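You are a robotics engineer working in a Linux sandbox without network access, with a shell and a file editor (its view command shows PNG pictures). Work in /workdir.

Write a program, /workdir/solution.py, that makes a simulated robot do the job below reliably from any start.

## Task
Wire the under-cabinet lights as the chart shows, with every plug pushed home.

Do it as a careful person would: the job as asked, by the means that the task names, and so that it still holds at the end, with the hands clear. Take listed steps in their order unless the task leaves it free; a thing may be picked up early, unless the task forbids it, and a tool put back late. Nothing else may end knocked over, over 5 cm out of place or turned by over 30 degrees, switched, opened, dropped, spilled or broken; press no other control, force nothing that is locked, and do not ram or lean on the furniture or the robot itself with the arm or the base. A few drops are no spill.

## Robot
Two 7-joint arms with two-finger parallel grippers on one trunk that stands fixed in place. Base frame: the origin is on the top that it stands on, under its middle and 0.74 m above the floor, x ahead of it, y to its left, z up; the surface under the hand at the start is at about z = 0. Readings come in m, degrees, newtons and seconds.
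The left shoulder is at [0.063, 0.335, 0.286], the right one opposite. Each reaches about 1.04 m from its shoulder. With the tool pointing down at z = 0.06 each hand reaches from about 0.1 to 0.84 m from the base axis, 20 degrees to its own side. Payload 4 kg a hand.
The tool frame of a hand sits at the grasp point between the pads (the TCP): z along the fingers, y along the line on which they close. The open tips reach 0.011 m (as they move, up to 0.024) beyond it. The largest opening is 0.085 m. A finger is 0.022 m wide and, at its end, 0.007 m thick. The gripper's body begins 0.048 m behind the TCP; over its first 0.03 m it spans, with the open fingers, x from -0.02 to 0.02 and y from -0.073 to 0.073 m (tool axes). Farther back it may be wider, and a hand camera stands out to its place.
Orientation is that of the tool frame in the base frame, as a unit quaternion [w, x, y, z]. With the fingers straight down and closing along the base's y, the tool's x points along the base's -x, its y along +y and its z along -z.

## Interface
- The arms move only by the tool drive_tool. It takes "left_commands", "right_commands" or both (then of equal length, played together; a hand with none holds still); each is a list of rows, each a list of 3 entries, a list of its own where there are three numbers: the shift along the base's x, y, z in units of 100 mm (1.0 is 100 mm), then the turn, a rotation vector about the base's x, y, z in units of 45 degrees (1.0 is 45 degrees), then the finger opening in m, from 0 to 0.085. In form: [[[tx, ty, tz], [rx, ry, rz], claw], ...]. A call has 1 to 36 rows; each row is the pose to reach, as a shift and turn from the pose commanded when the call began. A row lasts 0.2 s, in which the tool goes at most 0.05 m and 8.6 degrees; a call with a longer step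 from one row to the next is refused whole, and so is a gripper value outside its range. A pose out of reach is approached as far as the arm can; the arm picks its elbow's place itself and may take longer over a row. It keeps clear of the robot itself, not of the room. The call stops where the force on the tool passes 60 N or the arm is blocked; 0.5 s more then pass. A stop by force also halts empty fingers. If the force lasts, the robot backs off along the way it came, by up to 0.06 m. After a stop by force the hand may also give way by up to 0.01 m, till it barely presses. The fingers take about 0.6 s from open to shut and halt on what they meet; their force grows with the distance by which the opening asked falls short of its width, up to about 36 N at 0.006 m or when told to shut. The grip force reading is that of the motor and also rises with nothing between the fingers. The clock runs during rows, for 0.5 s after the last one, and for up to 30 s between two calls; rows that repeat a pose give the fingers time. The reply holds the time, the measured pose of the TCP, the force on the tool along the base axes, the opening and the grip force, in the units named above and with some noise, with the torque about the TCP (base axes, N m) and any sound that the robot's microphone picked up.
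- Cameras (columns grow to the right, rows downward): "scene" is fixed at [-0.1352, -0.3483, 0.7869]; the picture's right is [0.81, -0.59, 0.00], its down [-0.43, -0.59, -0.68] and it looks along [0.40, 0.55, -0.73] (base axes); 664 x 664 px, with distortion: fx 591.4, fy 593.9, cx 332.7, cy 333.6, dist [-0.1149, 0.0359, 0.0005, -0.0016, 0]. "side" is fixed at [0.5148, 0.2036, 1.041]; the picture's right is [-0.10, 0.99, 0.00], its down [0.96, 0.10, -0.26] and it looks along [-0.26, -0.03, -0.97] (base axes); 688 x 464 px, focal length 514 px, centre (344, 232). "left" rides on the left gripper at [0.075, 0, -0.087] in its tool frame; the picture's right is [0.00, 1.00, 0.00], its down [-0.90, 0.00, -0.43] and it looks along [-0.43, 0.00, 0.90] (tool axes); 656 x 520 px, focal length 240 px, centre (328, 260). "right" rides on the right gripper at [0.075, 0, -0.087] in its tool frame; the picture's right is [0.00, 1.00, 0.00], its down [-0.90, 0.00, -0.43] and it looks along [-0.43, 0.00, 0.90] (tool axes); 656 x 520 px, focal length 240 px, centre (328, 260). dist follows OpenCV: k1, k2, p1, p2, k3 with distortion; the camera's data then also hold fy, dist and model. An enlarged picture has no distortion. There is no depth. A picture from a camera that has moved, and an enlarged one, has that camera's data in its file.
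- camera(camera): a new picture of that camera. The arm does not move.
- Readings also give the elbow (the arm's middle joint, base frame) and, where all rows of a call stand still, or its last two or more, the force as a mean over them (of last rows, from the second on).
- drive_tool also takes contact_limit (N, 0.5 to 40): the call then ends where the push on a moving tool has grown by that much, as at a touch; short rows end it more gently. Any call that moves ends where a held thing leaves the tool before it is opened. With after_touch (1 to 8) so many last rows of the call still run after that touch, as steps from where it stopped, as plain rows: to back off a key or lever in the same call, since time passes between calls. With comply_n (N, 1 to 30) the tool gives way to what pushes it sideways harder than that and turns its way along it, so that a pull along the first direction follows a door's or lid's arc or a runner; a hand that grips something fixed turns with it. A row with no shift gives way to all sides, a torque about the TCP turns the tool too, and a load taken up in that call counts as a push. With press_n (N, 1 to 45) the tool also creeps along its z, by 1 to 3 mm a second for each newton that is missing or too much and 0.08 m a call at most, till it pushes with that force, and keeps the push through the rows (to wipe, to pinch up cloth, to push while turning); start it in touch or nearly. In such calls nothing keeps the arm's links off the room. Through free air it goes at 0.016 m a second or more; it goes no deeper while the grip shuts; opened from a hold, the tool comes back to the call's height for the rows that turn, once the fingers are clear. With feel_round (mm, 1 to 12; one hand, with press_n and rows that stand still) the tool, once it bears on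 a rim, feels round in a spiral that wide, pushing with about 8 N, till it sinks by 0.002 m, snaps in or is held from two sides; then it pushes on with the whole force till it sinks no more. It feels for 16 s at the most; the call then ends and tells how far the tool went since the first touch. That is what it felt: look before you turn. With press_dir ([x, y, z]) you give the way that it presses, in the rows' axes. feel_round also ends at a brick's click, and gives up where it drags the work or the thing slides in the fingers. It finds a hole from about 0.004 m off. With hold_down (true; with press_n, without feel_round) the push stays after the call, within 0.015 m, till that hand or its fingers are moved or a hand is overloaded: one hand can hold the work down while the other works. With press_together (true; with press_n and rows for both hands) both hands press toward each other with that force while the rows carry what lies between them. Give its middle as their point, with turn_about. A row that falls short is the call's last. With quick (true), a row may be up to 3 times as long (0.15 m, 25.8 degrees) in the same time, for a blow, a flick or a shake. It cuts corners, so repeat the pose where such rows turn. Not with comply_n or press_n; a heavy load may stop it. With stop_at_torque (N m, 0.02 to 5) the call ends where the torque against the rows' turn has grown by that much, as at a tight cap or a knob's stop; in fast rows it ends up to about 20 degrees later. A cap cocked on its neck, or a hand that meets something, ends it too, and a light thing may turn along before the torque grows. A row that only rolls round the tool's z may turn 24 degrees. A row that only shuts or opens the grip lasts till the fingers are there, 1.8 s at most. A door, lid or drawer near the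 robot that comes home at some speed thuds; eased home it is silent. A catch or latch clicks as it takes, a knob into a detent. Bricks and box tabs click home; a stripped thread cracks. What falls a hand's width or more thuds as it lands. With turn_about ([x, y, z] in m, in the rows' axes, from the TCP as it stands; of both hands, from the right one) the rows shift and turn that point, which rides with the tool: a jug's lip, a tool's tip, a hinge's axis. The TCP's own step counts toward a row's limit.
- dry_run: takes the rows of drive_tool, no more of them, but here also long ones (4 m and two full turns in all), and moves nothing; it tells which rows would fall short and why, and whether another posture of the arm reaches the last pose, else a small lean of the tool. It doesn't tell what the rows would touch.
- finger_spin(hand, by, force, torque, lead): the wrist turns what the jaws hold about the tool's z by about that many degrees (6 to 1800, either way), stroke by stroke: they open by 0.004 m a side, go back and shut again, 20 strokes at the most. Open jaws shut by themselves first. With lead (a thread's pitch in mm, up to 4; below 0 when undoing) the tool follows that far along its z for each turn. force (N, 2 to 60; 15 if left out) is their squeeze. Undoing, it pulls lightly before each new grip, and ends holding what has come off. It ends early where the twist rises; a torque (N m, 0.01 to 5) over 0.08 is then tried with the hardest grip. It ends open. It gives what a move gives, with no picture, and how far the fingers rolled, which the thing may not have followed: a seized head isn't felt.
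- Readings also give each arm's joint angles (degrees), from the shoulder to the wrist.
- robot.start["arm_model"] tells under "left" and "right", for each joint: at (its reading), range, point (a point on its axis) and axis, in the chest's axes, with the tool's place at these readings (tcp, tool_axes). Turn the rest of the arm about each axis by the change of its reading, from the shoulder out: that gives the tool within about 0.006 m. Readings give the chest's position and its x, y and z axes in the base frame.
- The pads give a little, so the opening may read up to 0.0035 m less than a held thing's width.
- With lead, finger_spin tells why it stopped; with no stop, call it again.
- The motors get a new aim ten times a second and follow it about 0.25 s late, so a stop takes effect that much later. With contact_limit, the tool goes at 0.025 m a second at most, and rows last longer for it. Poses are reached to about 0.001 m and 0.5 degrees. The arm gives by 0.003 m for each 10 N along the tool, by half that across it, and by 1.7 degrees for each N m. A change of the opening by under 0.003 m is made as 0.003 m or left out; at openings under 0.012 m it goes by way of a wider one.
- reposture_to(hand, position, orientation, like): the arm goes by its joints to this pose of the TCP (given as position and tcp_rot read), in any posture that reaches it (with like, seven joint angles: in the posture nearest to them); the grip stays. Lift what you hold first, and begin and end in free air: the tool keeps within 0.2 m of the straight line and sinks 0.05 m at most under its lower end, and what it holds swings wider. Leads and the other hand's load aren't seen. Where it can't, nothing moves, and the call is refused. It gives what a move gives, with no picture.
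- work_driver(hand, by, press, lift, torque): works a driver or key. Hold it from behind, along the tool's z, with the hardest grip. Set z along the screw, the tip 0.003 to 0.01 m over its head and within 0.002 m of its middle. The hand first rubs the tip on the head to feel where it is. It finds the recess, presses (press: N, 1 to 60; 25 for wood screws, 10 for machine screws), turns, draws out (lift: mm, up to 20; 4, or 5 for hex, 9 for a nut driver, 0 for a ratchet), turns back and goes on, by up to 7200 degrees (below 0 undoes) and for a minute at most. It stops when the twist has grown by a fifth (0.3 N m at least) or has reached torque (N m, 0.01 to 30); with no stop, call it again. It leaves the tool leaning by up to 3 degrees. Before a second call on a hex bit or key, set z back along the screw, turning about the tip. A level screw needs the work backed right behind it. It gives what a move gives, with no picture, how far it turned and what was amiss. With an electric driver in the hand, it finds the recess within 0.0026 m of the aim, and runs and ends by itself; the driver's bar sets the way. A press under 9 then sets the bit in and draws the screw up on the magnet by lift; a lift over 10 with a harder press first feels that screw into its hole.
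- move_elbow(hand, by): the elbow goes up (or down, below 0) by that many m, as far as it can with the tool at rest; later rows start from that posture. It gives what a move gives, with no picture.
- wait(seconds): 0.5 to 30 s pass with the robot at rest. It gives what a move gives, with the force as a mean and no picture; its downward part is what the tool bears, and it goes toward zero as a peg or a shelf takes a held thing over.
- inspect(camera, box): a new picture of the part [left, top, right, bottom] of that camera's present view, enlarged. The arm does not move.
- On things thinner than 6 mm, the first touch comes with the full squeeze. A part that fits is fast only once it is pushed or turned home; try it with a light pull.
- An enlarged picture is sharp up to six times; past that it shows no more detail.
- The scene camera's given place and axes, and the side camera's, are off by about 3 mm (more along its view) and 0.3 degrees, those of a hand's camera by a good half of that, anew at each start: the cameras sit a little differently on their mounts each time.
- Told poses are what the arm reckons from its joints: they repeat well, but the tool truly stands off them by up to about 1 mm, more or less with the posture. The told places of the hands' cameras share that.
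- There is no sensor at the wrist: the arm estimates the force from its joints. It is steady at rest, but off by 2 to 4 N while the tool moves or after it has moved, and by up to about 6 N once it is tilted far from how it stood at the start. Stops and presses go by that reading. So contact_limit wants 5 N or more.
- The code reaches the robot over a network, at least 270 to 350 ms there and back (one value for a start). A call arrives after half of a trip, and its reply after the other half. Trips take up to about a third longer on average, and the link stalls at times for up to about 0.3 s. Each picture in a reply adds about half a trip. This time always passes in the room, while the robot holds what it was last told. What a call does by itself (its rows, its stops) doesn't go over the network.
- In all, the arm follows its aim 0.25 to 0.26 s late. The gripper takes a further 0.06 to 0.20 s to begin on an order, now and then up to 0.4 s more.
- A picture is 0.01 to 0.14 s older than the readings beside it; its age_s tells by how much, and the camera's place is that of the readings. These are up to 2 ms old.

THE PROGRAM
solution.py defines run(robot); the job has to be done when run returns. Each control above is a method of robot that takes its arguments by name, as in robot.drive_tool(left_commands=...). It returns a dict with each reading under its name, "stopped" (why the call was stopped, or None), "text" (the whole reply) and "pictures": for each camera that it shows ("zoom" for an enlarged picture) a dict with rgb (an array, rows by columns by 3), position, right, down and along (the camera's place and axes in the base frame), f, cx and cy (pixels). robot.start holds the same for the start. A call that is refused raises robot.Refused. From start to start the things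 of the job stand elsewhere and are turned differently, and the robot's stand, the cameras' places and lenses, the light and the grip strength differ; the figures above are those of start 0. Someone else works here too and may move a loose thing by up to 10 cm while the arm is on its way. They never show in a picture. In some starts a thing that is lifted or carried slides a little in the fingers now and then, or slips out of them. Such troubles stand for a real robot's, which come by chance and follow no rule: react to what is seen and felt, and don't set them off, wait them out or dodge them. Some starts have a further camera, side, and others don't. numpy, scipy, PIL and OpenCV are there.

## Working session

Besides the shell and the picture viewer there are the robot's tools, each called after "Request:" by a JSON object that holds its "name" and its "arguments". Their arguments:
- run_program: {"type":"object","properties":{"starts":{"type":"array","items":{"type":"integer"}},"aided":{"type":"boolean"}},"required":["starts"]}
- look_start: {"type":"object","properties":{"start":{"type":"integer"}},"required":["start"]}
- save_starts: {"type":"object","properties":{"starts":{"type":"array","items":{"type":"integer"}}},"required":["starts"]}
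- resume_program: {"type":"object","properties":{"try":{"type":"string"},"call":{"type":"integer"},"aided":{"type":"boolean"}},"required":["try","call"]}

Start 0 reads:
time: 0.0
left_position: [0.4467, 0.4415, 0.2665]
left_tcp_rot: [0.001, 0.001, 1.0, 0.002]
left_force: [0.0, 0.0, 0.0]
left_ft_torque: [0.0, 0.0, 0.0]
left_gripper_width: 0.0853
left_finger_force: 0.1
left_joint angles: [32.6, 25.5, 70.8, 98.2, -24.9, 74.2, -136.5]
left_elbow: [0.222, 0.2379, 0.6632]
right_position: [0.4552, -0.0649, 0.2675]
right_tcp_rot: [0.0, 0.0, 1.0, 0.0]
right_force: [0.0, 0.0, 0.0]
right_ft_torque: [0.0, 0.0, 0.0]
right_gripper_width: 0.0853
right_finger_force: 0.0
right_joint angles: [19.9, 26.3, -21.5, 81.7, 9.7, 73.7, 137.9]
right_elbow: [0.235, -0.2729, 0.664]
chest position: [-0.0002, 0.0001, 0.2859]
chest axes: [[1.0, -0.0002, 0.0], [0.0002, 1.0, 0.0], [0.0, 0.0, 1.0]]
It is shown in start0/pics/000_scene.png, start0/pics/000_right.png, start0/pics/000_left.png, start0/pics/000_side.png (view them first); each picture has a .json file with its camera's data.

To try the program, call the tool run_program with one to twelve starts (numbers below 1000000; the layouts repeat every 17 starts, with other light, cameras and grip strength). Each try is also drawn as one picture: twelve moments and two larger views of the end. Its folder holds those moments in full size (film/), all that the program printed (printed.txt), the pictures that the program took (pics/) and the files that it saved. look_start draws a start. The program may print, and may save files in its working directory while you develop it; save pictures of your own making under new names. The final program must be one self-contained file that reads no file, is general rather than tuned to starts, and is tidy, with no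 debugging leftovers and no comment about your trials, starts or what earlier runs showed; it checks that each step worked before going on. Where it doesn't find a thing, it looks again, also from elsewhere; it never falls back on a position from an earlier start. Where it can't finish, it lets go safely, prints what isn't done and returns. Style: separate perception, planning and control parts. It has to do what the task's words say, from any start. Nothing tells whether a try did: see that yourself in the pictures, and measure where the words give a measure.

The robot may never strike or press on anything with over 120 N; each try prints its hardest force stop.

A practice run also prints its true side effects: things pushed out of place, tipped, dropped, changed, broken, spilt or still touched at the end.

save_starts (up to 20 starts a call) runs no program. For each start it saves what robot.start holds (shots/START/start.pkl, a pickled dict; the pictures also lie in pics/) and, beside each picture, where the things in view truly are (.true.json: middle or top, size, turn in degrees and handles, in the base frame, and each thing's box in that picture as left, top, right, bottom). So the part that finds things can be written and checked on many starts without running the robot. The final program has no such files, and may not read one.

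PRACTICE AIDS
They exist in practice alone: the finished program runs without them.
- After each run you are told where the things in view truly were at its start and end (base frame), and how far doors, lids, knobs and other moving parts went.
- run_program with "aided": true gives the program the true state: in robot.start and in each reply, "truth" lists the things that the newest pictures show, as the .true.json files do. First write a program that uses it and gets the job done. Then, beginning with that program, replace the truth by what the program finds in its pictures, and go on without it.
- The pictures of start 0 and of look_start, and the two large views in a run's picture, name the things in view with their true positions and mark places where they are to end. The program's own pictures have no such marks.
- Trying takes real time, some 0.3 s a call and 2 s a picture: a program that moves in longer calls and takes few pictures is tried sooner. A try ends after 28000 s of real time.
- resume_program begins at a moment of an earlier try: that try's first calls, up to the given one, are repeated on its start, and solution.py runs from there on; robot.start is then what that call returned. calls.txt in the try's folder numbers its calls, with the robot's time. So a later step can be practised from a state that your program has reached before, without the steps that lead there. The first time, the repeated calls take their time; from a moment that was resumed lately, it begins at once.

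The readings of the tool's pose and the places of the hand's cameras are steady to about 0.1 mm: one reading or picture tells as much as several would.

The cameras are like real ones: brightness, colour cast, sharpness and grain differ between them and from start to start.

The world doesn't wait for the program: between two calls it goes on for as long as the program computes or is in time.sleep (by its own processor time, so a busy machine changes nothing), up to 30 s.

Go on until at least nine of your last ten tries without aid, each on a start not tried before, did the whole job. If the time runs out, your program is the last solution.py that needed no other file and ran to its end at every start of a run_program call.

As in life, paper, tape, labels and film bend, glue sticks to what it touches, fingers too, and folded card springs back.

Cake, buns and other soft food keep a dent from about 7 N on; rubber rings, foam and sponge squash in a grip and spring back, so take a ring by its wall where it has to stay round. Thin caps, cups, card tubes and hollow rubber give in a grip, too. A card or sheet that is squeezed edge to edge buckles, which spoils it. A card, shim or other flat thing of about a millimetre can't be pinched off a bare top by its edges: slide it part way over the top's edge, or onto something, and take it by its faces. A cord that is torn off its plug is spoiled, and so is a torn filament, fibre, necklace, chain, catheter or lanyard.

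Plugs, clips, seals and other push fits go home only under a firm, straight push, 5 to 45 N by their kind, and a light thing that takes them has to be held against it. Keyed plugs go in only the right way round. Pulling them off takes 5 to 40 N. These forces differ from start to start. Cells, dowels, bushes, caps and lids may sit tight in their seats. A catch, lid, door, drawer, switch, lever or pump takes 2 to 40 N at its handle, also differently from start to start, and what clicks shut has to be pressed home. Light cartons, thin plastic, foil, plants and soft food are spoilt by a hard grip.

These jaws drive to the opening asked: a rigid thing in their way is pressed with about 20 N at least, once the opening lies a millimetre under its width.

```bash
cd /workdir; ls -laR . | head -50; cat start0/pics/*.json; nproc; free -g; python3 -c "import numpy, scipy, cv2, PIL; print(numpy.__version__, scipy.__version__, cv2.__version__, PIL.__version__)"
```

```text
.:
total 16
drwxr-xr-x  4 agent agent 4096 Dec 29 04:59 .
drwxr-xr-x 22 root  root  4096 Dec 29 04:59 ..
drwxr-xr-x  2 agent agent 4096 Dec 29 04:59 pics
drwxr-xr-x  3 agent agent 4096 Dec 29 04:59 start0

./pics:
total 8
drwxr-xr-x 2 agent agent 4096 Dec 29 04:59 .
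drwxr-xr-x 4 agent agent 4096 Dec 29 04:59 ..

./start0:
total 12
drwxr-xr-x 3 agent agent 4096 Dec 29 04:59 .
drwxr-xr-x 4 agent agent 4096 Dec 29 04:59 ..
drwxr-xr-x 2 agent agent 4096 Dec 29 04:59 pics

./start0/pics:
total 2296
drwxr-xr-x 2 agent agent   4096 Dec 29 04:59 .
drwxr-xr-x 3 agent agent   4096 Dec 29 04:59 ..
-rw-r--r-- 1 agent agent    194 Jan  1  1970 000_left.json
-rw-r--r-- 1 agent agent 458096 Jan  1  1970 000_left.png
-rw-r--r-- 1 agent agent    194 Jan  1  1970 000_right.json
-rw-r--r-- 1 agent agent 591908 Jan  1  1970 000_right.png
-rw-r--r-- 1 agent agent    277 Jan  1  1970 000_scene.json
-rw-r--r-- 1 agent agent 724938 Jan  1  1970 000_scene.png
-rw-r--r-- 1 agent agent    195 Jan  1  1970 000_side.json
-rw-r--r-- 1 agent agent 547983 Jan  1  1970 000_side.png
{"position": [0.3711, 0.4414, 0.3531], "right": [0.0009, 1.0, 0.0025], "down": [0.9018, -0.0019, 0.4319], "along": [0.432, 0.0018, -0.9018], "f": 239.7, "cx": 328.0, "cy": 260.0, "age_s": 0.025}{"position": [0.3803, -0.0647, 0.3543], "right": [-0.0015, 1.0, 0.0004], "down": [0.9023, 0.0012, 0.4312], "along": [0.4312, 0.001, -0.9023], "f": 239.7, "cx": 328.0, "cy": 260.0, "age_s": 0.03}{"position": [-0.1352, -0.3483, 0.7869], "right": [0.8066, -0.5911, 0.0], "down": [-0.4316, -0.589, -0.6832], "along": [0.4038, 0.551, -0.7303], "f": 591.4, "cx": 332.7, "cy": 333.6, "fy": 593.9, "dist": [-0.1149, 0.0359, 0.0005, -0.0016, 0], "model": "radial", "age_s": 0.062}{"position": [0.5148, 0.2036, 1.041], "right": [-0.1033, 0.9946, 0.0], "down": [0.9609, 0.0998, -0.2584], "along": [-0.257, -0.0267, -0.966], "f": 514.3, "cx": 344.0, "cy": 232.0, "age_s": 0.113}2
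               total        used        free      shared  buff/cache   available
Mem:               3           0           3           0           0           3
Swap:              0           0           0
2.3.5 1.16.1 4.12.0 12.3.0
```

View /workdir/start0/pics/000_scene.png

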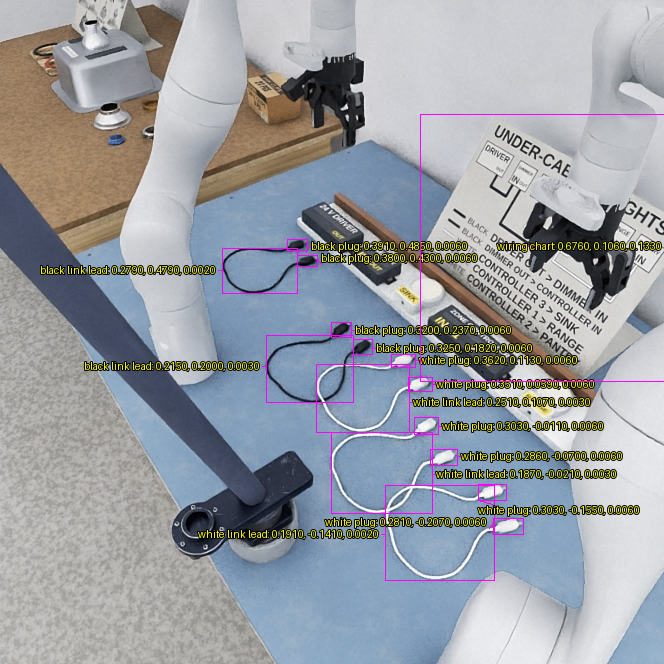

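View /workdir/start0/pics/000_right.png

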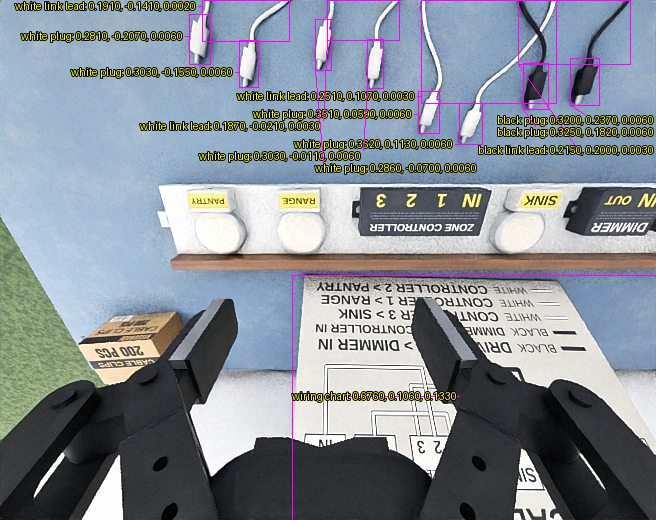

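View /workdir/start0/pics/000_left.png

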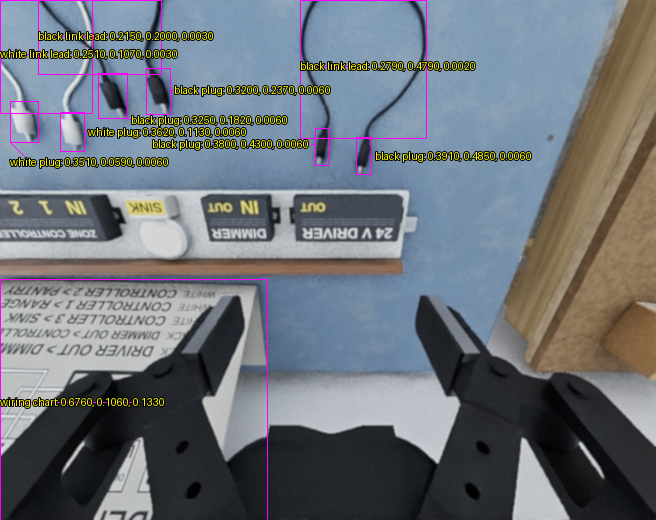

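View /workdir/start0/pics/000_side.png

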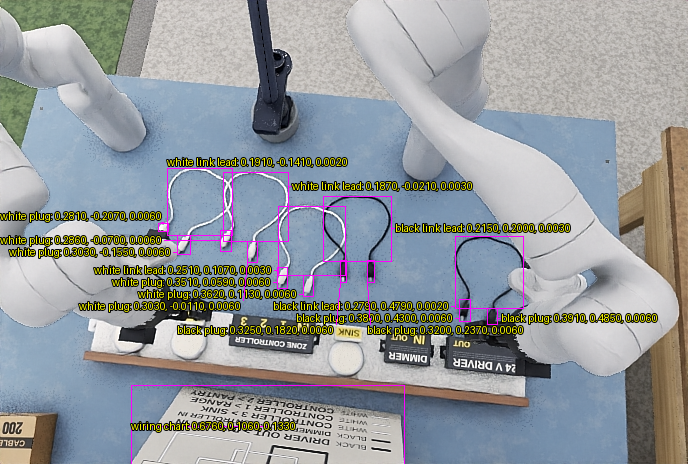

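Request:
{"name": "save_starts", "arguments": {"starts": [0,1,2,3,4,5,6,7,8,9,10,11,12,13,14,15,16]}}

```text
shots/0: start.pkl, pics/000_scene.true.json, pics/000_right.true.json, pics/000_left.true.json, pics/000_side.true.json
shots/1: start.pkl, pics/000_scene.true.json, pics/000_right.true.json, pics/000_left.true.json, pics/000_side.true.json
shots/2: start.pkl, pics/000_scene.true.json, pics/000_right.true.json, pics/000_left.true.json, pics/000_side.true.json
shots/3: start.pkl, pics/000_scene.true.json, pics/000_right.true.json, pics/000_left.true.json, pics/000_side.true.json
shots/4: start.pkl, pics/000_scene.true.json, pics/000_right.true.json, pics/000_left.true.json, pics/000_side.true.json
shots/5: start.pkl, pics/000_scene.true.json, pics/000_right.true.json, pics/000_left.true.json, pics/000_side.true.json
shots/6: start.pkl, pics/000_scene.true.json, pics/000_right.true.json, pics/000_left.true.json, pics/000_side.true.json
shots/7: start.pkl, pics/000_scene.true.json, pics/000_right.true.json, pics/000_left.true.json, pics/000_side.true.json
shots/8: start.pkl, pics/000_scene.true.json, pics/000_right.true.json, pics/000_left.true.json, pics/000_side.true.json
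shots/9: start.pkl, pics/000_scene.true.json, pics/000_right.true.json, pics/000_left.true.json, pics/000_side.true.json
shots/10: start.pkl, pics/000_scene.true.json, pics/000_right.true.json, pics/000_left.true.json, pics/000_side.true.json
shots/11: start.pkl, pics/000_scene.true.json, pics/000_right.true.json, pics/000_left.true.json, pics/000_side.true.json
shots/12: start.pkl, pics/000_scene.true.json, pics/000_right.true.json, pics/000_left.true.json, pics/000_side.true.json
shots/13: start.pkl, pics/000_scene.true.json, pics/000_right.true.json, pics/000_left.true.json, pics/000_side.true.json
shots/14: start.pkl, pics/000_scene.true.json, pics/000_right.true.json, pics/000_left.true.json, pics/000_side.true.json
shots/15: start.pkl, pics/000_scene.true.json, pics/000_right.true.json, pics/000_left.true.json, pics/000_side.true.json
shots/16: start.pkl, pics/000_scene.true.json, pics/000_right.true.json, pics/000_left.true.json, pics/000_side.true.json
```

```bash
cd /workdir; ls shots/0 shots/0/pics; cat shots/0/pics/000_scene.true.json; echo; cat shots/0/pics/000_side.true.json; python3 -c "
import pickle
d=pickle.load(open('shots/0/start.pkl','rb'))
for k,v in d.items():
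    if k=='pictures':
        for c,p in v.items(): print(c,{a:(b if a!='rgb' else b.shape) for a,b in p.items()})
    else: print(k,':',v)
"; fc-list | head -30; python3 -c "import matplotlib; print(matplotlib.__version__)"; pip list 2>/dev/null
```

```text
shots/0:
pics
start.pkl

shots/0/pics:
000_left.json
000_left.png
000_left.true.json
000_right.json
000_right.png
000_right.true.json
000_scene.json
000_scene.png
000_scene.true.json
000_side.json
000_side.png
000_side.true.json
{"time_s": 0.0, "things": [{"name": "black link lead", "centre": [0.279, 0.479, 0.002], "corners": [[0.366, 0.49, 0.006], [0.247, 0.542, 0.002], [0.23, 0.431, 0.002], [0.355, 0.435, 0.006]], "top_z": 0.006, "box": [222, 248, 297, 293]}, {"name": "black plug", "centre": [0.391, 0.485, 0.006], "size": [0.012, 0.012, 0.036], "yaw": -101.0, "tilt": 90, "foot_top_z": [0.0, 0.012], "box": [287, 239, 307, 250]}, {"name": "black plug", "centre": [0.38, 0.43, 0.006], "size": [0.012, 0.012, 0.036], "yaw": -101.0, "tilt": 90, "foot_top_z": [0.0, 0.012], "box": [297, 255, 317, 266]}, {"name": "black link lead", "centre": [0.215, 0.2, 0.003], "corners": [[0.3, 0.179, 0.007], [0.295, 0.235, 0.006], [0.166, 0.251, 0.002], [0.181, 0.14, 0.002]], "top_z": 0.007, "box": [266, 335, 353, 402]}, {"name": "black plug", "centre": [0.32, 0.237, 0.006], "size": [0.012, 0.012, 0.036], "yaw": -85.0, "tilt": 90, "foot_top_z": [0.0, 0.012], "box": [331, 322, 351, 337]}, {"name": "black plug", "centre": [0.325, 0.182, 0.006], "size": [0.012, 0.012, 0.036], "yaw": -84.0, "tilt": 88, "foot_top_z": [0.0, 0.013], "box": [353, 339, 372, 354]}, {"name": "white link lead", "centre": [0.251, 0.107, 0.003], "corners": [[0.338, 0.119, 0.006], [0.219, 0.169, 0.004], [0.201, 0.059, 0.002], [0.326, 0.064, 0.006]], "top_z": 0.006, "box":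 [316, 364, 409, 432]}, {"name": "white plug", "centre": [0.362, 0.113, 0.006], "size": [0.012, 0.012, 0.036], "yaw": -102.0, "tilt": 90, "foot_top_z": [0.0, 0.012], "box": [391, 354, 415, 367]}, {"name": "white plug", "centre": [0.351, 0.059, 0.006], "size": [0.012, 0.012, 0.036], "yaw": -102.0, "tilt": 90, "foot_top_z": [0.0, 0.012], "box": [408, 377, 432, 391]}, {"name": "white link lead", "centre": [0.187, -0.021, 0.003], "corners": [[0.279, -0.008, 0.006], [0.157, 0.041, 0.002], [0.133, -0.063, 0.004], [0.262, -0.064, 0.006]], "top_z": 0.006, "box": [331, 432, 432, 513]}, {"name": "white plug", "centre": [0.303, -0.011, 0.006], "size": [0.012, 0.012, 0.036], "yaw": -95.0, "tilt": 90, "foot_top_z": [0.0, 0.012], "box": [414, 417, 438, 434]}, {"name": "white plug", "centre": [0.286, -0.07, 0.006], "size": [0.012, 0.012, 0.036], "yaw": -104.0, "tilt": 89, "foot_top_z": [0.0, 0.012], "box": [430, 449, 457, 465]}, {"name": "white link lead", "centre": [0.191, -0.141, 0.002], "corners": [[0.279, -0.147, 0.006], [0.172, -0.074, 0.002], [0.132, -0.175, 0.002], [0.258, -0.197, 0.006]], "top_z": 0.006, "box": [385, 485, 494, 580]}, {"name": "white plug", "centre": [0.303, -0.155, 0.006], "size": [0.012, 0.012, 0.036], "yaw": -110.0, "tilt": 90, "foot_top_z": [0.0, 0.012], "box": [478, 484, 506, 500]}, {"name": "white plug", "centre": [0.281, -0.207, 0.006], "size": [0.012, 0.012, 0.036], "yaw": -113.0, "tilt": 90, "foot_top_z": [0.0, 0.012], "box": [493, 518, 523, 534]}, {"name": "wiring chart", "centre": [0.676, 0.106, 0.133], "size": [0.42, 0.193, 0.265], "yaw": -92.0, "tilt": 0, "foot_top_z": [0.0, 0.265], "box": [420, 114, 678, 381]}]}
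{"time_s": 0.0, "things": [{"name": "black link lead", "centre": [0.279, 0.479, 0.002], "corners": [[0.366, 0.49, 0.006], [0.247, 0.542, 0.002], [0.23, 0.431, 0.002], [0.355, 0.435, 0.006]], "top_z": 0.006, "box": [455, 236, 523, 308]}, {"name": "black plug", "centre": [0.391, 0.485, 0.006], "size": [0.012, 0.012, 0.036], "yaw": -101.0, "tilt": 90, "foot_top_z": [0.0, 0.012], "box": [487, 308, 497, 324]}, {"name": "black plug", "centre": [0.38, 0.43, 0.006], "size": [0.012, 0.012, 0.036], "yaw": -101.0, "tilt": 90, "foot_top_z": [0.0, 0.012], "box": [459, 299, 470, 321]}, {"name": "black link lead", "centre": [0.215, 0.2, 0.003], "corners": [[0.3, 0.179, 0.007], [0.295, 0.235, 0.006], [0.166, 0.251, 0.002], [0.181, 0.14, 0.002]], "top_z": 0.007, "box": [323, 196, 391, 261]}, {"name": "black plug", "centre": [0.32, 0.237, 0.006], "size": [0.012, 0.012, 0.036], "yaw": -85.0, "tilt": 90, "foot_top_z": [0.0, 0.012], "box": [367, 260, 374, 282]}, {"name": "black plug", "centre": [0.325, 0.182, 0.006], "size": [0.012, 0.012, 0.036], "yaw": -84.0, "tilt": 88, "foot_top_z": [0.0, 0.013], "box": [340, 260, 346, 282]}, {"name": "white link lead", "centre": [0.251, 0.107, 0.003], "corners": [[0.338, 0.119, 0.006], [0.219, 0.169, 0.004], [0.201, 0.059, 0.002], [0.326, 0.064, 0.006]], "top_z": 0.006, "box": [278, 206, 345, 275]}, {"name": "white plug", "centre": [0.362, 0.113, 0.006], "size": [0.012, 0.012, 0.036], "yaw": -102.0, "tilt": 90, "foot_top_z": [0.0, 0.012], "box": [303, 275, 313, 296]}, {"name": "white plug", "centre": [0.351, 0.059, 0.006], "size": [0.012, 0.012, 0.036], "yaw": -102.0, "tilt": 90, "foot_top_z": [0.0, 0.012], "box": [277, 267, 287, 288]}, {"name": "white link lead", "centre": [0.187, -0.021, 0.003], "corners": [[0.279, -0.008, 0.006], [0.157, 0.041, 0.002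], [0.133, -0.063, 0.004], [0.262, -0.064, 0.006]], "top_z": 0.006, "box": [223, 172, 288, 241]}, {"name": "white plug", "centre": [0.303, -0.011, 0.006], "size": [0.012, 0.012, 0.036], "yaw": -95.0, "tilt": 90, "foot_top_z": [0.0, 0.012], "box": [247, 241, 257, 262]}, {"name": "white plug", "centre": [0.286, -0.07, 0.006], "size": [0.012, 0.012, 0.036], "yaw": -104.0, "tilt": 89, "foot_top_z": [0.0, 0.012], "box": [220, 230, 231, 251]}, {"name": "white link lead", "centre": [0.191, -0.141, 0.002], "corners": [[0.279, -0.147, 0.006], [0.172, -0.074, 0.002], [0.132, -0.175, 0.002], [0.258, -0.197, 0.006]], "top_z": 0.006, "box": [167, 168, 232, 235]}, {"name": "white plug", "centre": [0.303, -0.155, 0.006], "size": [0.012, 0.012, 0.036], "yaw": -110.0, "tilt": 90, "foot_top_z": [0.0, 0.012], "box": [177, 235, 190, 254]}, {"name": "white plug", "centre": [0.281, -0.207, 0.006], "size": [0.012, 0.012, 0.036], "yaw": -113.0, "tilt": 90, "foot_top_z": [0.0, 0.012], "box": [158, 223, 168, 231]}, {"name": "wiring chart", "centre": [0.676, 0.106, 0.133], "size": [0.42, 0.193, 0.265], "yaw": -92.0, "tilt": 0, "foot_top_z": [0.0, 0.265], "box": [131, 385, 404, 464]}]}stopped : None
text : time: 0.0
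left_position: [0.4467, 0.4415, 0.2665]
left_tcp_rot: [0.001, 0.001, 1.0, 0.002]
left_force: [0.0, 0.0, 0.0]
left_ft_torque: [0.0, 0.0, 0.0]
left_gripper_width: 0.0853
left_finger_force: 0.1
left_joint angles: [32.6, 25.5, 70.8, 98.2, -24.9, 74.2, -136.5]
left_elbow: [0.222, 0.2379, 0.6632]
right_position: [0.4552, -0.0649, 0.2675]
right_tcp_rot: [0.0, 0.0, 1.0, 0.0]
right_force: [0.0, 0.0, 0.0]
right_ft_torque: [0.0, 0.0, 0.0]
right_gripper_width: 0.0853
right_finger_force: 0.0
right_joint angles: [19.9, 26.3, -21.5, 81.7, 9.7, 73.7, 137.9]
right_elbow: [0.235, -0.2729, 0.664]
chest position: [-0.0002, 0.0001, 0.2859]
chest axes: [[1.0, -0.0002, 0.0], [0.0002, 1.0, 0.0], [0.0, 0.0, 1.0]]
time : 0.0
left_position : [0.4467, 0.4415, 0.2665]
left_tcp_rot : [0.001, 0.001, 1.0, 0.002]
left_force : [0.0, 0.0, 0.0]
left_ft_torque : [0.0, 0.0, 0.0]
left_gripper_width : 0.0853
left_finger_force : 0.1
left_joint angles : [32.6, 25.5, 70.8, 98.2, -24.9, 74.2, -136.5]
left_elbow : [0.222, 0.2379, 0.6632]
right_position : [0.4552, -0.0649, 0.2675]
right_tcp_rot : [0.0, 0.0, 1.0, 0.0]
right_force : [0.0, 0.0, 0.0]
right_ft_torque : [0.0, 0.0, 0.0]
right_gripper_width : 0.0853
right_finger_force : 0.0
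right_joint angles : [19.9, 26.3, -21.5, 81.7, 9.7, 73.7, 137.9]
right_elbow : [0.235, -0.2729, 0.664]
chest position : [-0.0002, 0.0001, 0.2859]
chest axes : [[1.0, -0.0002, 0.0], [0.0002, 1.0, 0.0], [0.0, 0.0, 1.0]]
scene {'position': array([-0.1352, -0.3483,  0.7869]), 'right': array([ 0.8066, -0.5911,  0.    ]), 'down': array([-0.4316, -0.589 , -0.6832]), 'along': array([ 0.4038,  0.551 , -0.7303]), 'f': 591.4, 'cx': 332.7, 'cy': 333.6, 'fy': 593.9, 'dist': array([-0.1149,  0.0359,  0.0005, -0.0016,  0.    ]), 'model': 'radial', 'age_s': 0.062, 'rgb': (664, 664, 3)}
right {'position': array([ 0.3803, -0.0647,  0.3543]), 'right': array([-1.5e-03,  1.0e+00,  4.0e-04]), 'down': array([0.9023, 0.0012, 0.4312]), 'along': array([ 0.4312,  0.001 , -0.9023]), 'f': 239.7, 'cx': 328.0, 'cy': 260.0, 'age_s': 0.03, 'rgb': (520, 656, 3)}
left {'position': array([0.3711, 0.4414, 0.3531]), 'right': array([9.0e-04, 1.0e+00, 2.5e-03]), 'down': array([ 0.9018, -0.0019,  0.4319]), 'along': array([ 0.432 ,  0.0018, -0.9018]), 'f': 239.7, 'cx': 328.0, 'cy': 260.0, 'age_s': 0.025, 'rgb': (520, 656, 3)}
side {'position': array([0.5148, 0.2036, 1.041 ]), 'right': array([-0.1033,  0.9946,  0.    ]), 'down': array([ 0.9609,  0.0998, -0.2584]), 'along': array([-0.257 , -0.0267, -0.966 ]), 'f': 514.3, 'cx': 344.0, 'cy': 232.0, 'age_s': 0.113, 'rgb': (464, 688, 3)}
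arm_model : {'left': {'at': [32.63, 25.48, 70.77, 98.19, -24.88, 74.23, -136.52], 'range': [[-175.0, 175.0], [-126.0, 126.0], [-175.0, 175.0], [2.0, 145.0], [-175.0, 175.0], [-117.0, 117.0], [-175.0, 175.0]], 'point': [[0.06, 0.33, -0.1283], [0.0629, 0.3345, 0.0], [0.1425, 0.2911, 0.19], [0.2222, 0.2376, 0.3773], [0.3716, 0.3708, 0.3187], [0.4459, 0.4407, 0.2902], [0.4462, 0.4411, 0.1227]], 'axis': [[0.0, 0.0, -1.0], [0.5391, 0.8422, 0.0], [0.3623, -0.2319, 0.9028], [-0.5403, 0.737, 0.4061], [0.7001, 0.6615, -0.2689], [-0.6866, 0.7271, 0.0009], [0.0015, 0.0027, -1.0]], 'slides': [False, False, False, False, False, False, False], 'tcp': [0.4464, 0.4414, -0.0193], 'tool_axes': [[-1.0, 0.0021, -0.0015], [0.0021, 1.0, 0.0027], [0.0015, 0.0027, -1.0]]}, 'right': {'at': [19.94, 26.33, -21.49, 81.73, 9.73, 73.75, 137.88], 'range': [[-175.0, 175.0], [-126.0, 126.0], [-175.0, 175.0], [2.0, 145.0], [-175.0, 175.0], [-117.0, 117.0], [-175.0, 175.0]], 'point': [[0.06, -0.33, -0.1283], [0.0618, -0.3351, 0.0], [0.1517, -0.3092, 0.1886], [0.2355, -0.2725, 0.3782], [0.3799, -0.1334, 0.3209], [0.4552, -0.0651, 0.2913], [0.4551, -0.0649, 0.1239]], 'axis': [[0.0, 0.0, 1.0], [-0.3411, 0.94, 0.0], [-0.417, -0.1513, -0.8963], [-0.626, 0.7627, 0.1625], [-0.7121, -0.644, 0.2795], [-0.6707, 0.7417, 0.0001], [-0.0002, -0.0004, 1.0]], 'slides': [False, False, False, False, False, False, False], 'tcp': [0.4552, -0.0648, -0.0182], 'tool_axes': [[-1.0, -0.0001, -0.0002], [-0.0001, 1.0, 0.0004], [0.0002, 0.0004, -1.0]]}}bash: fc-list: command not found
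Traceback (most recent call last):
  File "<string>", line 1, in <module>
    import matplotlib; print(matplotlib.__version__)
    ^^^^^^^^^^^^^^^^^
ModuleNotFoundError: No module named 'matplotlib'
```

```bash
cd /workdir; mkdir -p dev; cat > dev/mont.py <<'E'
import sys, cv2, numpy as np
def mont(files, cols, scale=1.0, rot=False, labels=None):
    ims=[]
    for i,f in enumerate(files):
        im=cv2.imread(f) if isinstance(f,str) else f
        if rot: im=im[::-1,::-1].copy()
        if scale!=1: im=cv2.resize(im,None,fx=scale,fy=scale,interpolation=cv2.INTER_AREA if scale<1 else cv2.INTER_CUBIC)
        im=im.copy()
        if labels: cv2.putText(im,str(labels[i]),(4,18),cv2.FONT_HERSHEY_SIMPLEX,0.6,(0,0,255),2)
        ims.append(im)
    H=max(i.shape[0] for i in ims); W=max(i.shape[1] for i in ims)
    rows=(len(ims)+cols-1)//cols
    out=np.zeros((rows*H,cols*W,3),np.uint8)
    for k,im in enumerate(ims):
        r,c=divmod(k,cols); out[r*H:r*H+im.shape[0],c*W:c*W+im.shape[1]]=im
    return out
E
cd dev; python3 -c "
from mont import *
for n,rng in enumerate([range(0,9),range(9,17)]):
    cv2.imwrite(f'm{n}.png',mont([f'../shots/{i}/pics/000_scene.png' for i in rng],3,0.9,labels=list(rng)))
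"; cd ..; python3 -c "
import pickle,json
for i in range(17):
    d=pickle.load(open(f'shots/{i}/start.pkl','rb'))
    print(i,d['left_position'],d['right_position'],d['chest position'],{c:(p['rgb'].shape[:2],p['f']) for c,p in d['pictures'].items()}, d['pictures']['scene']['position'])
    names=set()
    for c in d['pictures']:
        for t in json.load(open(f'shots/{i}/pics/000_{c}.true.json'))['things']:
            names.add((t['name'],tuple(t['centre']),t.get('yaw'),tuple(t.get('size',()))))
    print('   ',[ (n[0],n[1][:3],n[2]) for n in sorted(names,key=lambda n:-n[1][1]) if 'lead' not in n[0] and 'plug' not in n[0]], set(n[3] for n in names))
    print('   ',[ (n[0][0],n[1][0],n[1][1],n[2]) for n in sorted(names,key=lambda n:-n[1][1]) if 'plug' in n[0]])
"
```

```text
0 [0.4467, 0.4415, 0.2665] [0.4552, -0.0649, 0.2675] [-0.0002, 0.0001, 0.2859] {'scene': ((664, 664), 591.4), 'right': ((520, 656), 239.7), 'left': ((520, 656), 239.7), 'side': ((464, 688), 514.3)} [-0.1352 -0.3483  0.7869]
    [('wiring chart', (0.676, 0.106, 0.133), -92.0)] {(0.42, 0.193, 0.265), (), (0.012, 0.012, 0.036)}
    [('b', 0.391, 0.485, -101.0), ('b', 0.38, 0.43, -101.0), ('b', 0.32, 0.237, -85.0), ('b', 0.325, 0.182, -84.0), ('w', 0.362, 0.113, -102.0), ('w', 0.351, 0.059, -102.0), ('w', 0.303, -0.011, -95.0), ('w', 0.286, -0.07, -104.0), ('w', 0.303, -0.155, -110.0), ('w', 0.281, -0.207, -113.0)]
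1 [0.4547, 0.067, 0.3715] [0.4326, -0.3296, 0.32] [-0.0, 0.0001, 0.2858] {'scene': ((664, 664), 628.4), 'right': ((520, 656), 239.7), 'left': ((520, 656), 239.7), 'side': ((464, 688), 488.5)} [0.6162 0.6416 0.6618]
    [('wiring chart', (0.672, 0.017, 0.133), -89.0)] {(0.42, 0.193, 0.265), (), (0.012, 0.012, 0.036)}
    [('b', 0.379, 0.243, -99.0), ('b', 0.37, 0.187, -99.0), ('b', 0.318, 0.112, -90.0), ('b', 0.318, 0.056, -91.0), ('w', 0.373, -0.053, -108.0), ('w', 0.355, -0.106, -108.0), ('w', 0.287, -0.132, -89.0), ('w', 0.287, -0.188, -89.0), ('w', 0.312, -0.368, -122.0), ('w', 0.283, -0.415, -122.0)]
2 [0.3675, 0.08, 0.3612] [0.4556, -0.2957, 0.3054] [-0.0001, 0.0001, 0.286] {'scene': ((664, 664), 581.0), 'right': ((520, 656), 239.7), 'left': ((520, 656), 239.7), 'side': ((464, 688), 547.5)} [0.1495 0.695  0.7013]
    [('wiring chart', (0.625, 0.0, 0.133), -92.0)] {(0.42, 0.193, 0.265), (), (0.012, 0.012, 0.036)}
    [('b', 0.328, 0.343, -93.0), ('b', 0.324, 0.287, -93.0), ('b', 0.272, 0.087, -67.0), ('b', 0.293, 0.036, -67.0), ('w', 0.321, -0.094, -75.0), ('w', 0.336, -0.148, -75.0), ('w', 0.273, -0.171, -115.0), ('w', 0.249, -0.222, -115.0), ('w', 0.338, -0.296, -85.0), ('w', 0.343, -0.352, -85.0)]
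3 [0.507, 0.1948, 0.2719] [0.424, -0.1787, 0.3644] [-0.0001, 0.0001, 0.2858] {'scene': ((664, 664), 660.5), 'right': ((520, 656), 239.7), 'left': ((520, 656), 239.7), 'side': ((464, 688), 637.4)} [0.5064 0.7123 0.6989]
    [('wiring chart', (0.662, 0.022, 0.133), -90.0)] {(0.42, 0.193, 0.265), (), (0.012, 0.012, 0.036)}
    [('b', 0.369, 0.364, -123.0), ('b', 0.339, 0.317, -123.0), ('b', 0.334, 0.142, -110.0), ('b', 0.315, 0.089, -110.0), ('w', 0.344, 0.038, -71.0), ('w', 0.363, -0.014, -71.0), ('w', 0.358, -0.165, -74.0), ('w', 0.373, -0.219, -74.0), ('w', 0.274, -0.278, -57.0), ('w', 0.305, -0.325, -57.0)]
4 [0.5364, 0.0882, 0.318] [0.4262, -0.3376, 0.3131] [0.0001, -0.0, 0.286] {'scene': ((664, 664), 724.4), 'right': ((520, 656), 239.7), 'left': ((520, 656), 239.7), 'side': ((464, 688), 490.0)} [0.5575 0.4906 0.8529]
    [('wiring chart', (0.618, 0.047, 0.133), -90.0)] {(0.42, 0.193, 0.265), (), (0.012, 0.012, 0.036)}
    [('b', 0.301, 0.281, -108.0), ('b', 0.284, 0.228, -108.0), ('b', 0.306, 0.148, -90.0), ('b', 0.307, 0.095, -94.0), ('w', 0.32, 0.021, -106.0), ('w', 0.305, -0.033, -106.0), ('w', 0.256, -0.173, -59.0), ('w', 0.286, -0.222, -56.0), ('w', 0.312, -0.393, -127.0), ('w', 0.278, -0.437, -127.0)]
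5 [0.4456, 0.1133, 0.2669] [0.3663, -0.2784, 0.3349] [-0.0, 0.0002, 0.2857] {'scene': ((664, 664), 577.7), 'right': ((520, 656), 239.7), 'left': ((520, 656), 239.7), 'side': ((464, 688), 450.2)} [ 0.6341 -0.6399  0.6826]
    [('wiring chart', (0.668, 0.046, 0.133), -88.0)] {(0.42, 0.193, 0.265), (), (0.012, 0.012, 0.036)}
    [('b', 0.357, 0.351, -118.0), ('b', 0.331, 0.301, -118.0), ('b', 0.383, 0.105, -124.0), ('b', 0.352, 0.059, -124.0), ('w', 0.333, -0.042, -97.0), ('w', 0.326, -0.097, -97.0), ('w', 0.365, -0.15, -120.0), ('w', 0.337, -0.199, -120.0), ('w', 0.318, -0.298, -98.0), ('w', 0.31, -0.354, -98.0)]
6 [0.5375, 0.0779, 0.3211] [0.374, -0.3941, 0.324] [-0.0001, -0.0001, 0.2857] {'scene': ((664, 664), 643.8), 'right': ((520, 656), 239.7), 'left': ((520, 656), 239.7), 'side': ((464, 688), 496.1)} [0.5134 0.6633 0.6174]
    [('wiring chart', (0.666, -0.1, 0.133), -92.0)] {(0.42, 0.193, 0.265), (), (0.012, 0.012, 0.036)}
    [('b', 0.324, 0.238, -95.0), ('b', 0.319, 0.182, -95.0), ('b', 0.386, 0.141, -108.0), ('b', 0.368, 0.087, -108.0), ('w', 0.332, -0.125, -56.0), ('w', 0.365, -0.171, -53.0), ('w', 0.388, -0.256, -120.0), ('w', 0.345, -0.302, -115.0), ('w', 0.357, -0.396, -78.0), ('w', 0.368, -0.451, -78.0)]
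7 [0.455, 0.2971, 0.3587] [0.4545, -0.0706, 0.2784] [0.0001, -0.0001, 0.2858] {'scene': ((664, 664), 708.2), 'right': ((520, 656), 239.7), 'left': ((520, 656), 239.7), 'side': ((464, 688), 447.5)} [-0.1924 -0.3459  0.8738]
    [('wiring chart', (0.619, 0.059, 0.133), -92.0)] {(0.42, 0.193, 0.265), (), (0.012, 0.012, 0.036)}
    [('b', 0.308, 0.42, -82.0), ('b', 0.316, 0.365, -82.0), ('b', 0.3, 0.273, -79.0), ('b', 0.312, 0.218, -79.0), ('w', 0.284, 0.086, -83.0), ('w', 0.291, 0.031, -83.0), ('w', 0.28, -0.062, -64.0), ('w', 0.304, -0.113, -64.0), ('w', 0.299, -0.244, -61.0), ('w', 0.326, -0.293, -61.0)]
8 [0.4554, 0.0628, 0.3718] [0.5168, -0.5044, 0.2986] [-0.0, -0.0001, 0.286] {'scene': ((664, 664), 787.0), 'right': ((520, 656), 239.7), 'left': ((520, 656), 239.7), 'side': ((464, 688), 360.6)} [0.2613 0.8598 0.9939]
    [('cable clip carton', (0.7, -0.59, 0.035), -85.0)] {(0.12, 0.09, 0.07), (), (0.012, 0.012, 0.036)}
    [('b', 0.346, 0.19, -58.0), ('b', 0.375, 0.143, -58.0), ('b', 0.329, 0.097, -104.0), ('b', 0.316, 0.043, -104.0), ('w', 0.311, -0.144, -60.0), ('w', 0.339, -0.193, -61.0), ('w', 0.375, -0.279, -85.0), ('w', 0.38, -0.335, -86.0), ('w', 0.3, -0.414, -86.0), ('w', 0.304, -0.47, -86.0)]
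9 [0.4298, 0.1636, 0.3189] [0.4026, -0.2229, 0.3549] [-0.0001, -0.0002, 0.2859] {'scene': ((664, 664), 557.6), 'right': ((520, 656), 239.7), 'left': ((520, 656), 239.7), 'side': ((464, 688), 486.6)} [ 1.1901 -0.6016  0.6474]
    [('wiring chart', (0.562, 0.33, 0.133), -1.0)] {(0.42, 0.193, 0.265), (), (0.012, 0.012, 0.036)}
    [('w', 0.578, 0.041, 12.0), ('w', 0.523, 0.029, 13.0), ('b', 0.381, 0.027, -28.0), ('w', 0.974, 0.017, 8.0), ('w', 0.66, 0.014, -21.0), ('w', 0.919, 0.009, 8.0), ('b', 0.43, 0.001, -28.0), ('w', 0.712, -0.006, -21.0), ('b', 0.314, -0.094, 10.0), ('b', 0.258, -0.104, 10.0)]
10 [0.4441, 0.1176, 0.3223] [0.4553, -0.2974, 0.3486] [0.0002, -0.0, 0.2858] {'scene': ((664, 664), 642.0), 'right': ((520, 656), 239.7), 'left': ((520, 656), 239.7), 'side': ((464, 688), 521.1)} [ 1.3619 -0.2044  0.6176]
    [('wiring chart', (0.572, 0.329, 0.133), -1.0)] {(0.42, 0.193, 0.265), (), (0.012, 0.012, 0.036)}
    [('w', 0.552, -0.004, -28.0), ('b', 0.488, -0.023, 34.0), ('w', 0.604, -0.027, -25.0), ('b', 0.334, -0.041, 23.0), ('b', 0.443, -0.057, 44.0), ('b', 0.283, -0.063, 23.0), ('w', 0.635, -0.079, -3.0), ('w', 0.691, -0.083, -3.0), ('w', 0.864, -0.09, -30.0), ('w', 0.913, -0.117, -30.0)]
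11 [0.4347, 0.1498, 0.2969] [0.4654, -0.2812, 0.2794] [-0.0, 0.0002, 0.2858] {'scene': ((664, 664), 645.9), 'right': ((520, 656), 239.7), 'left': ((520, 656), 239.7), 'side': ((464, 688), 568.3)} [-0.037  -0.2403  0.7913]
    [('wiring chart', (0.558, 0.321, 0.133), 1.0)] {(0.42, 0.193, 0.265), (), (0.012, 0.012, 0.036)}
    [('w', 0.607, 0.021, -4.0), ('w', 0.663, 0.017, -4.0), ('b', 0.417, -0.006, -17.0), ('b', 0.47, -0.023, -17.0), ('w', 0.682, -0.041, -26.0), ('b', 0.266, -0.057, -8.0), ('b', 0.322, -0.065, -8.0), ('w', 0.732, -0.066, -26.0), ('w', 0.94, -0.103, 9.0), ('w', 0.884, -0.112, 9.0)]
12 [0.4368, 0.1434, 0.3359] [0.4187, -0.1904, 0.3506] [-0.0, 0.0001, 0.2858] {'scene': ((664, 664), 646.1), 'right': ((520, 656), 239.7), 'left': ((520, 656), 239.7), 'side': ((464, 688), 546.7)} [ 0.703  -0.4518  0.825 ]
    [('wiring chart', (0.668, -0.02, 0.133), -88.0)] {(0.42, 0.193, 0.265), (), (0.012, 0.012, 0.036)}
    [('b', 0.351, 0.343, -111.0), ('b', 0.331, 0.291, -111.0), ('b', 0.368, 0.141, -123.0), ('b', 0.337, 0.094, -123.0), ('w', 0.392, -0.001, -89.0), ('w', 0.393, -0.057, -89.0), ('w', 0.335, -0.075, -75.0), ('w', 0.35, -0.129, -74.0), ('w', 0.303, -0.276, -120.0), ('w', 0.274, -0.324, -123.0)]
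13 [0.4394, 0.3204, 0.3056] [0.4513, -0.0903, 0.3137] [-0.0, -0.0, 0.2857] {'scene': ((664, 664), 787.0), 'right': ((520, 656), 239.7), 'left': ((520, 656), 239.7), 'side': ((464, 688), 527.4)} [0.1752 1.0997 0.8468]
    [('wiring chart', (0.677, 0.027, 0.133), -87.0)] {(0.42, 0.193, 0.265), (), (0.012, 0.012, 0.036)}
    [('b', 0.352, 0.437, -53.0), ('b', 0.386, 0.392, -53.0), ('b', 0.381, 0.255, -130.0), ('b', 0.346, 0.21, -126.0), ('w', 0.331, 0.034, -99.0), ('w', 0.323, -0.021, -99.0), ('w', 0.338, -0.072, -76.0), ('w', 0.351, -0.127, -76.0), ('w', 0.322, -0.268, -93.0), ('w', 0.32, -0.324, -93.0)]
14 [0.4562, 0.4127, 0.3141] [0.373, -0.0382, 0.2827] [-0.0001, 0.0, 0.2861] {'scene': ((664, 664), 660.6), 'right': ((520, 656), 239.7), 'left': ((520, 656), 239.7), 'side': ((464, 688), 506.0)} [0.1509 0.7405 0.8115]
    [('wiring chart', (0.667, 0.134, 0.133), -92.0)] {(0.42, 0.193, 0.265), (), (0.012, 0.012, 0.036)}
    [('b', 0.366, 0.436, -101.0), ('b', 0.355, 0.381, -101.0), ('b', 0.365, 0.306, -70.0), ('b', 0.384, 0.254, -70.0), ('w', 0.328, 0.111, -94.0), ('w', 0.324, 0.055, -94.0), ('w', 0.356, -0.07, -57.0), ('w', 0.387, -0.117, -57.0), ('w', 0.348, -0.181, -104.0), ('w', 0.335, -0.235, -104.0)]
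15 [0.4077, 0.2117, 0.3509] [0.3666, -0.0839, 0.3606] [0.0001, 0.0001, 0.2858] {'scene': ((664, 664), 673.0), 'right': ((520, 656), 239.7), 'left': ((520, 656), 239.7), 'side': ((464, 688), 602.1)} [0.1102 0.7088 0.7772]
    [('wiring chart', (0.661, 0.097, 0.133), -91.0)] {(0.42, 0.193, 0.265), (), (0.012, 0.012, 0.036)}
    [('b', 0.384, 0.344, -113.0), ('b', 0.362, 0.292, -113.0), ('b', 0.357, 0.24, -74.0), ('b', 0.373, 0.186, -74.0), ('w', 0.337, 0.089, -97.0), ('w', 0.332, 0.032, -97.0), ('w', 0.363, -0.08, -121.0), ('w', 0.334, -0.128, -121.0), ('w', 0.332, -0.287, -70.0), ('w', 0.351, -0.339, -70.0)]
16 [0.4566, 0.0532, 0.3722] [0.37, -0.2737, 0.336] [-0.0, 0.0001, 0.2859] {'scene': ((664, 664), 787.0), 'right': ((520, 656), 239.7), 'left': ((520, 656), 239.7), 'side': ((464, 688), 498.1)} [ 0.555  -1.3893  1.1205]
    [('wiring chart', (0.634, -0.02, 0.133), -91.0)] {(0.42, 0.193, 0.265), (), (0.012, 0.012, 0.036)}
    [('b', 0.33, 0.349, -116.0), ('b', 0.306, 0.299, -116.0), ('b', 0.298, 0.156, -72.0), ('b', 0.316, 0.103, -72.0), ('w', 0.294, -0.043, -93.0), ('w', 0.292, -0.099, -93.0), ('w', 0.332, -0.22, -107.0), ('w', 0.316, -0.274, -107.0), ('w', 0.327, -0.392, -77.0), ('w', 0.339, -0.447, -77.0)]
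```

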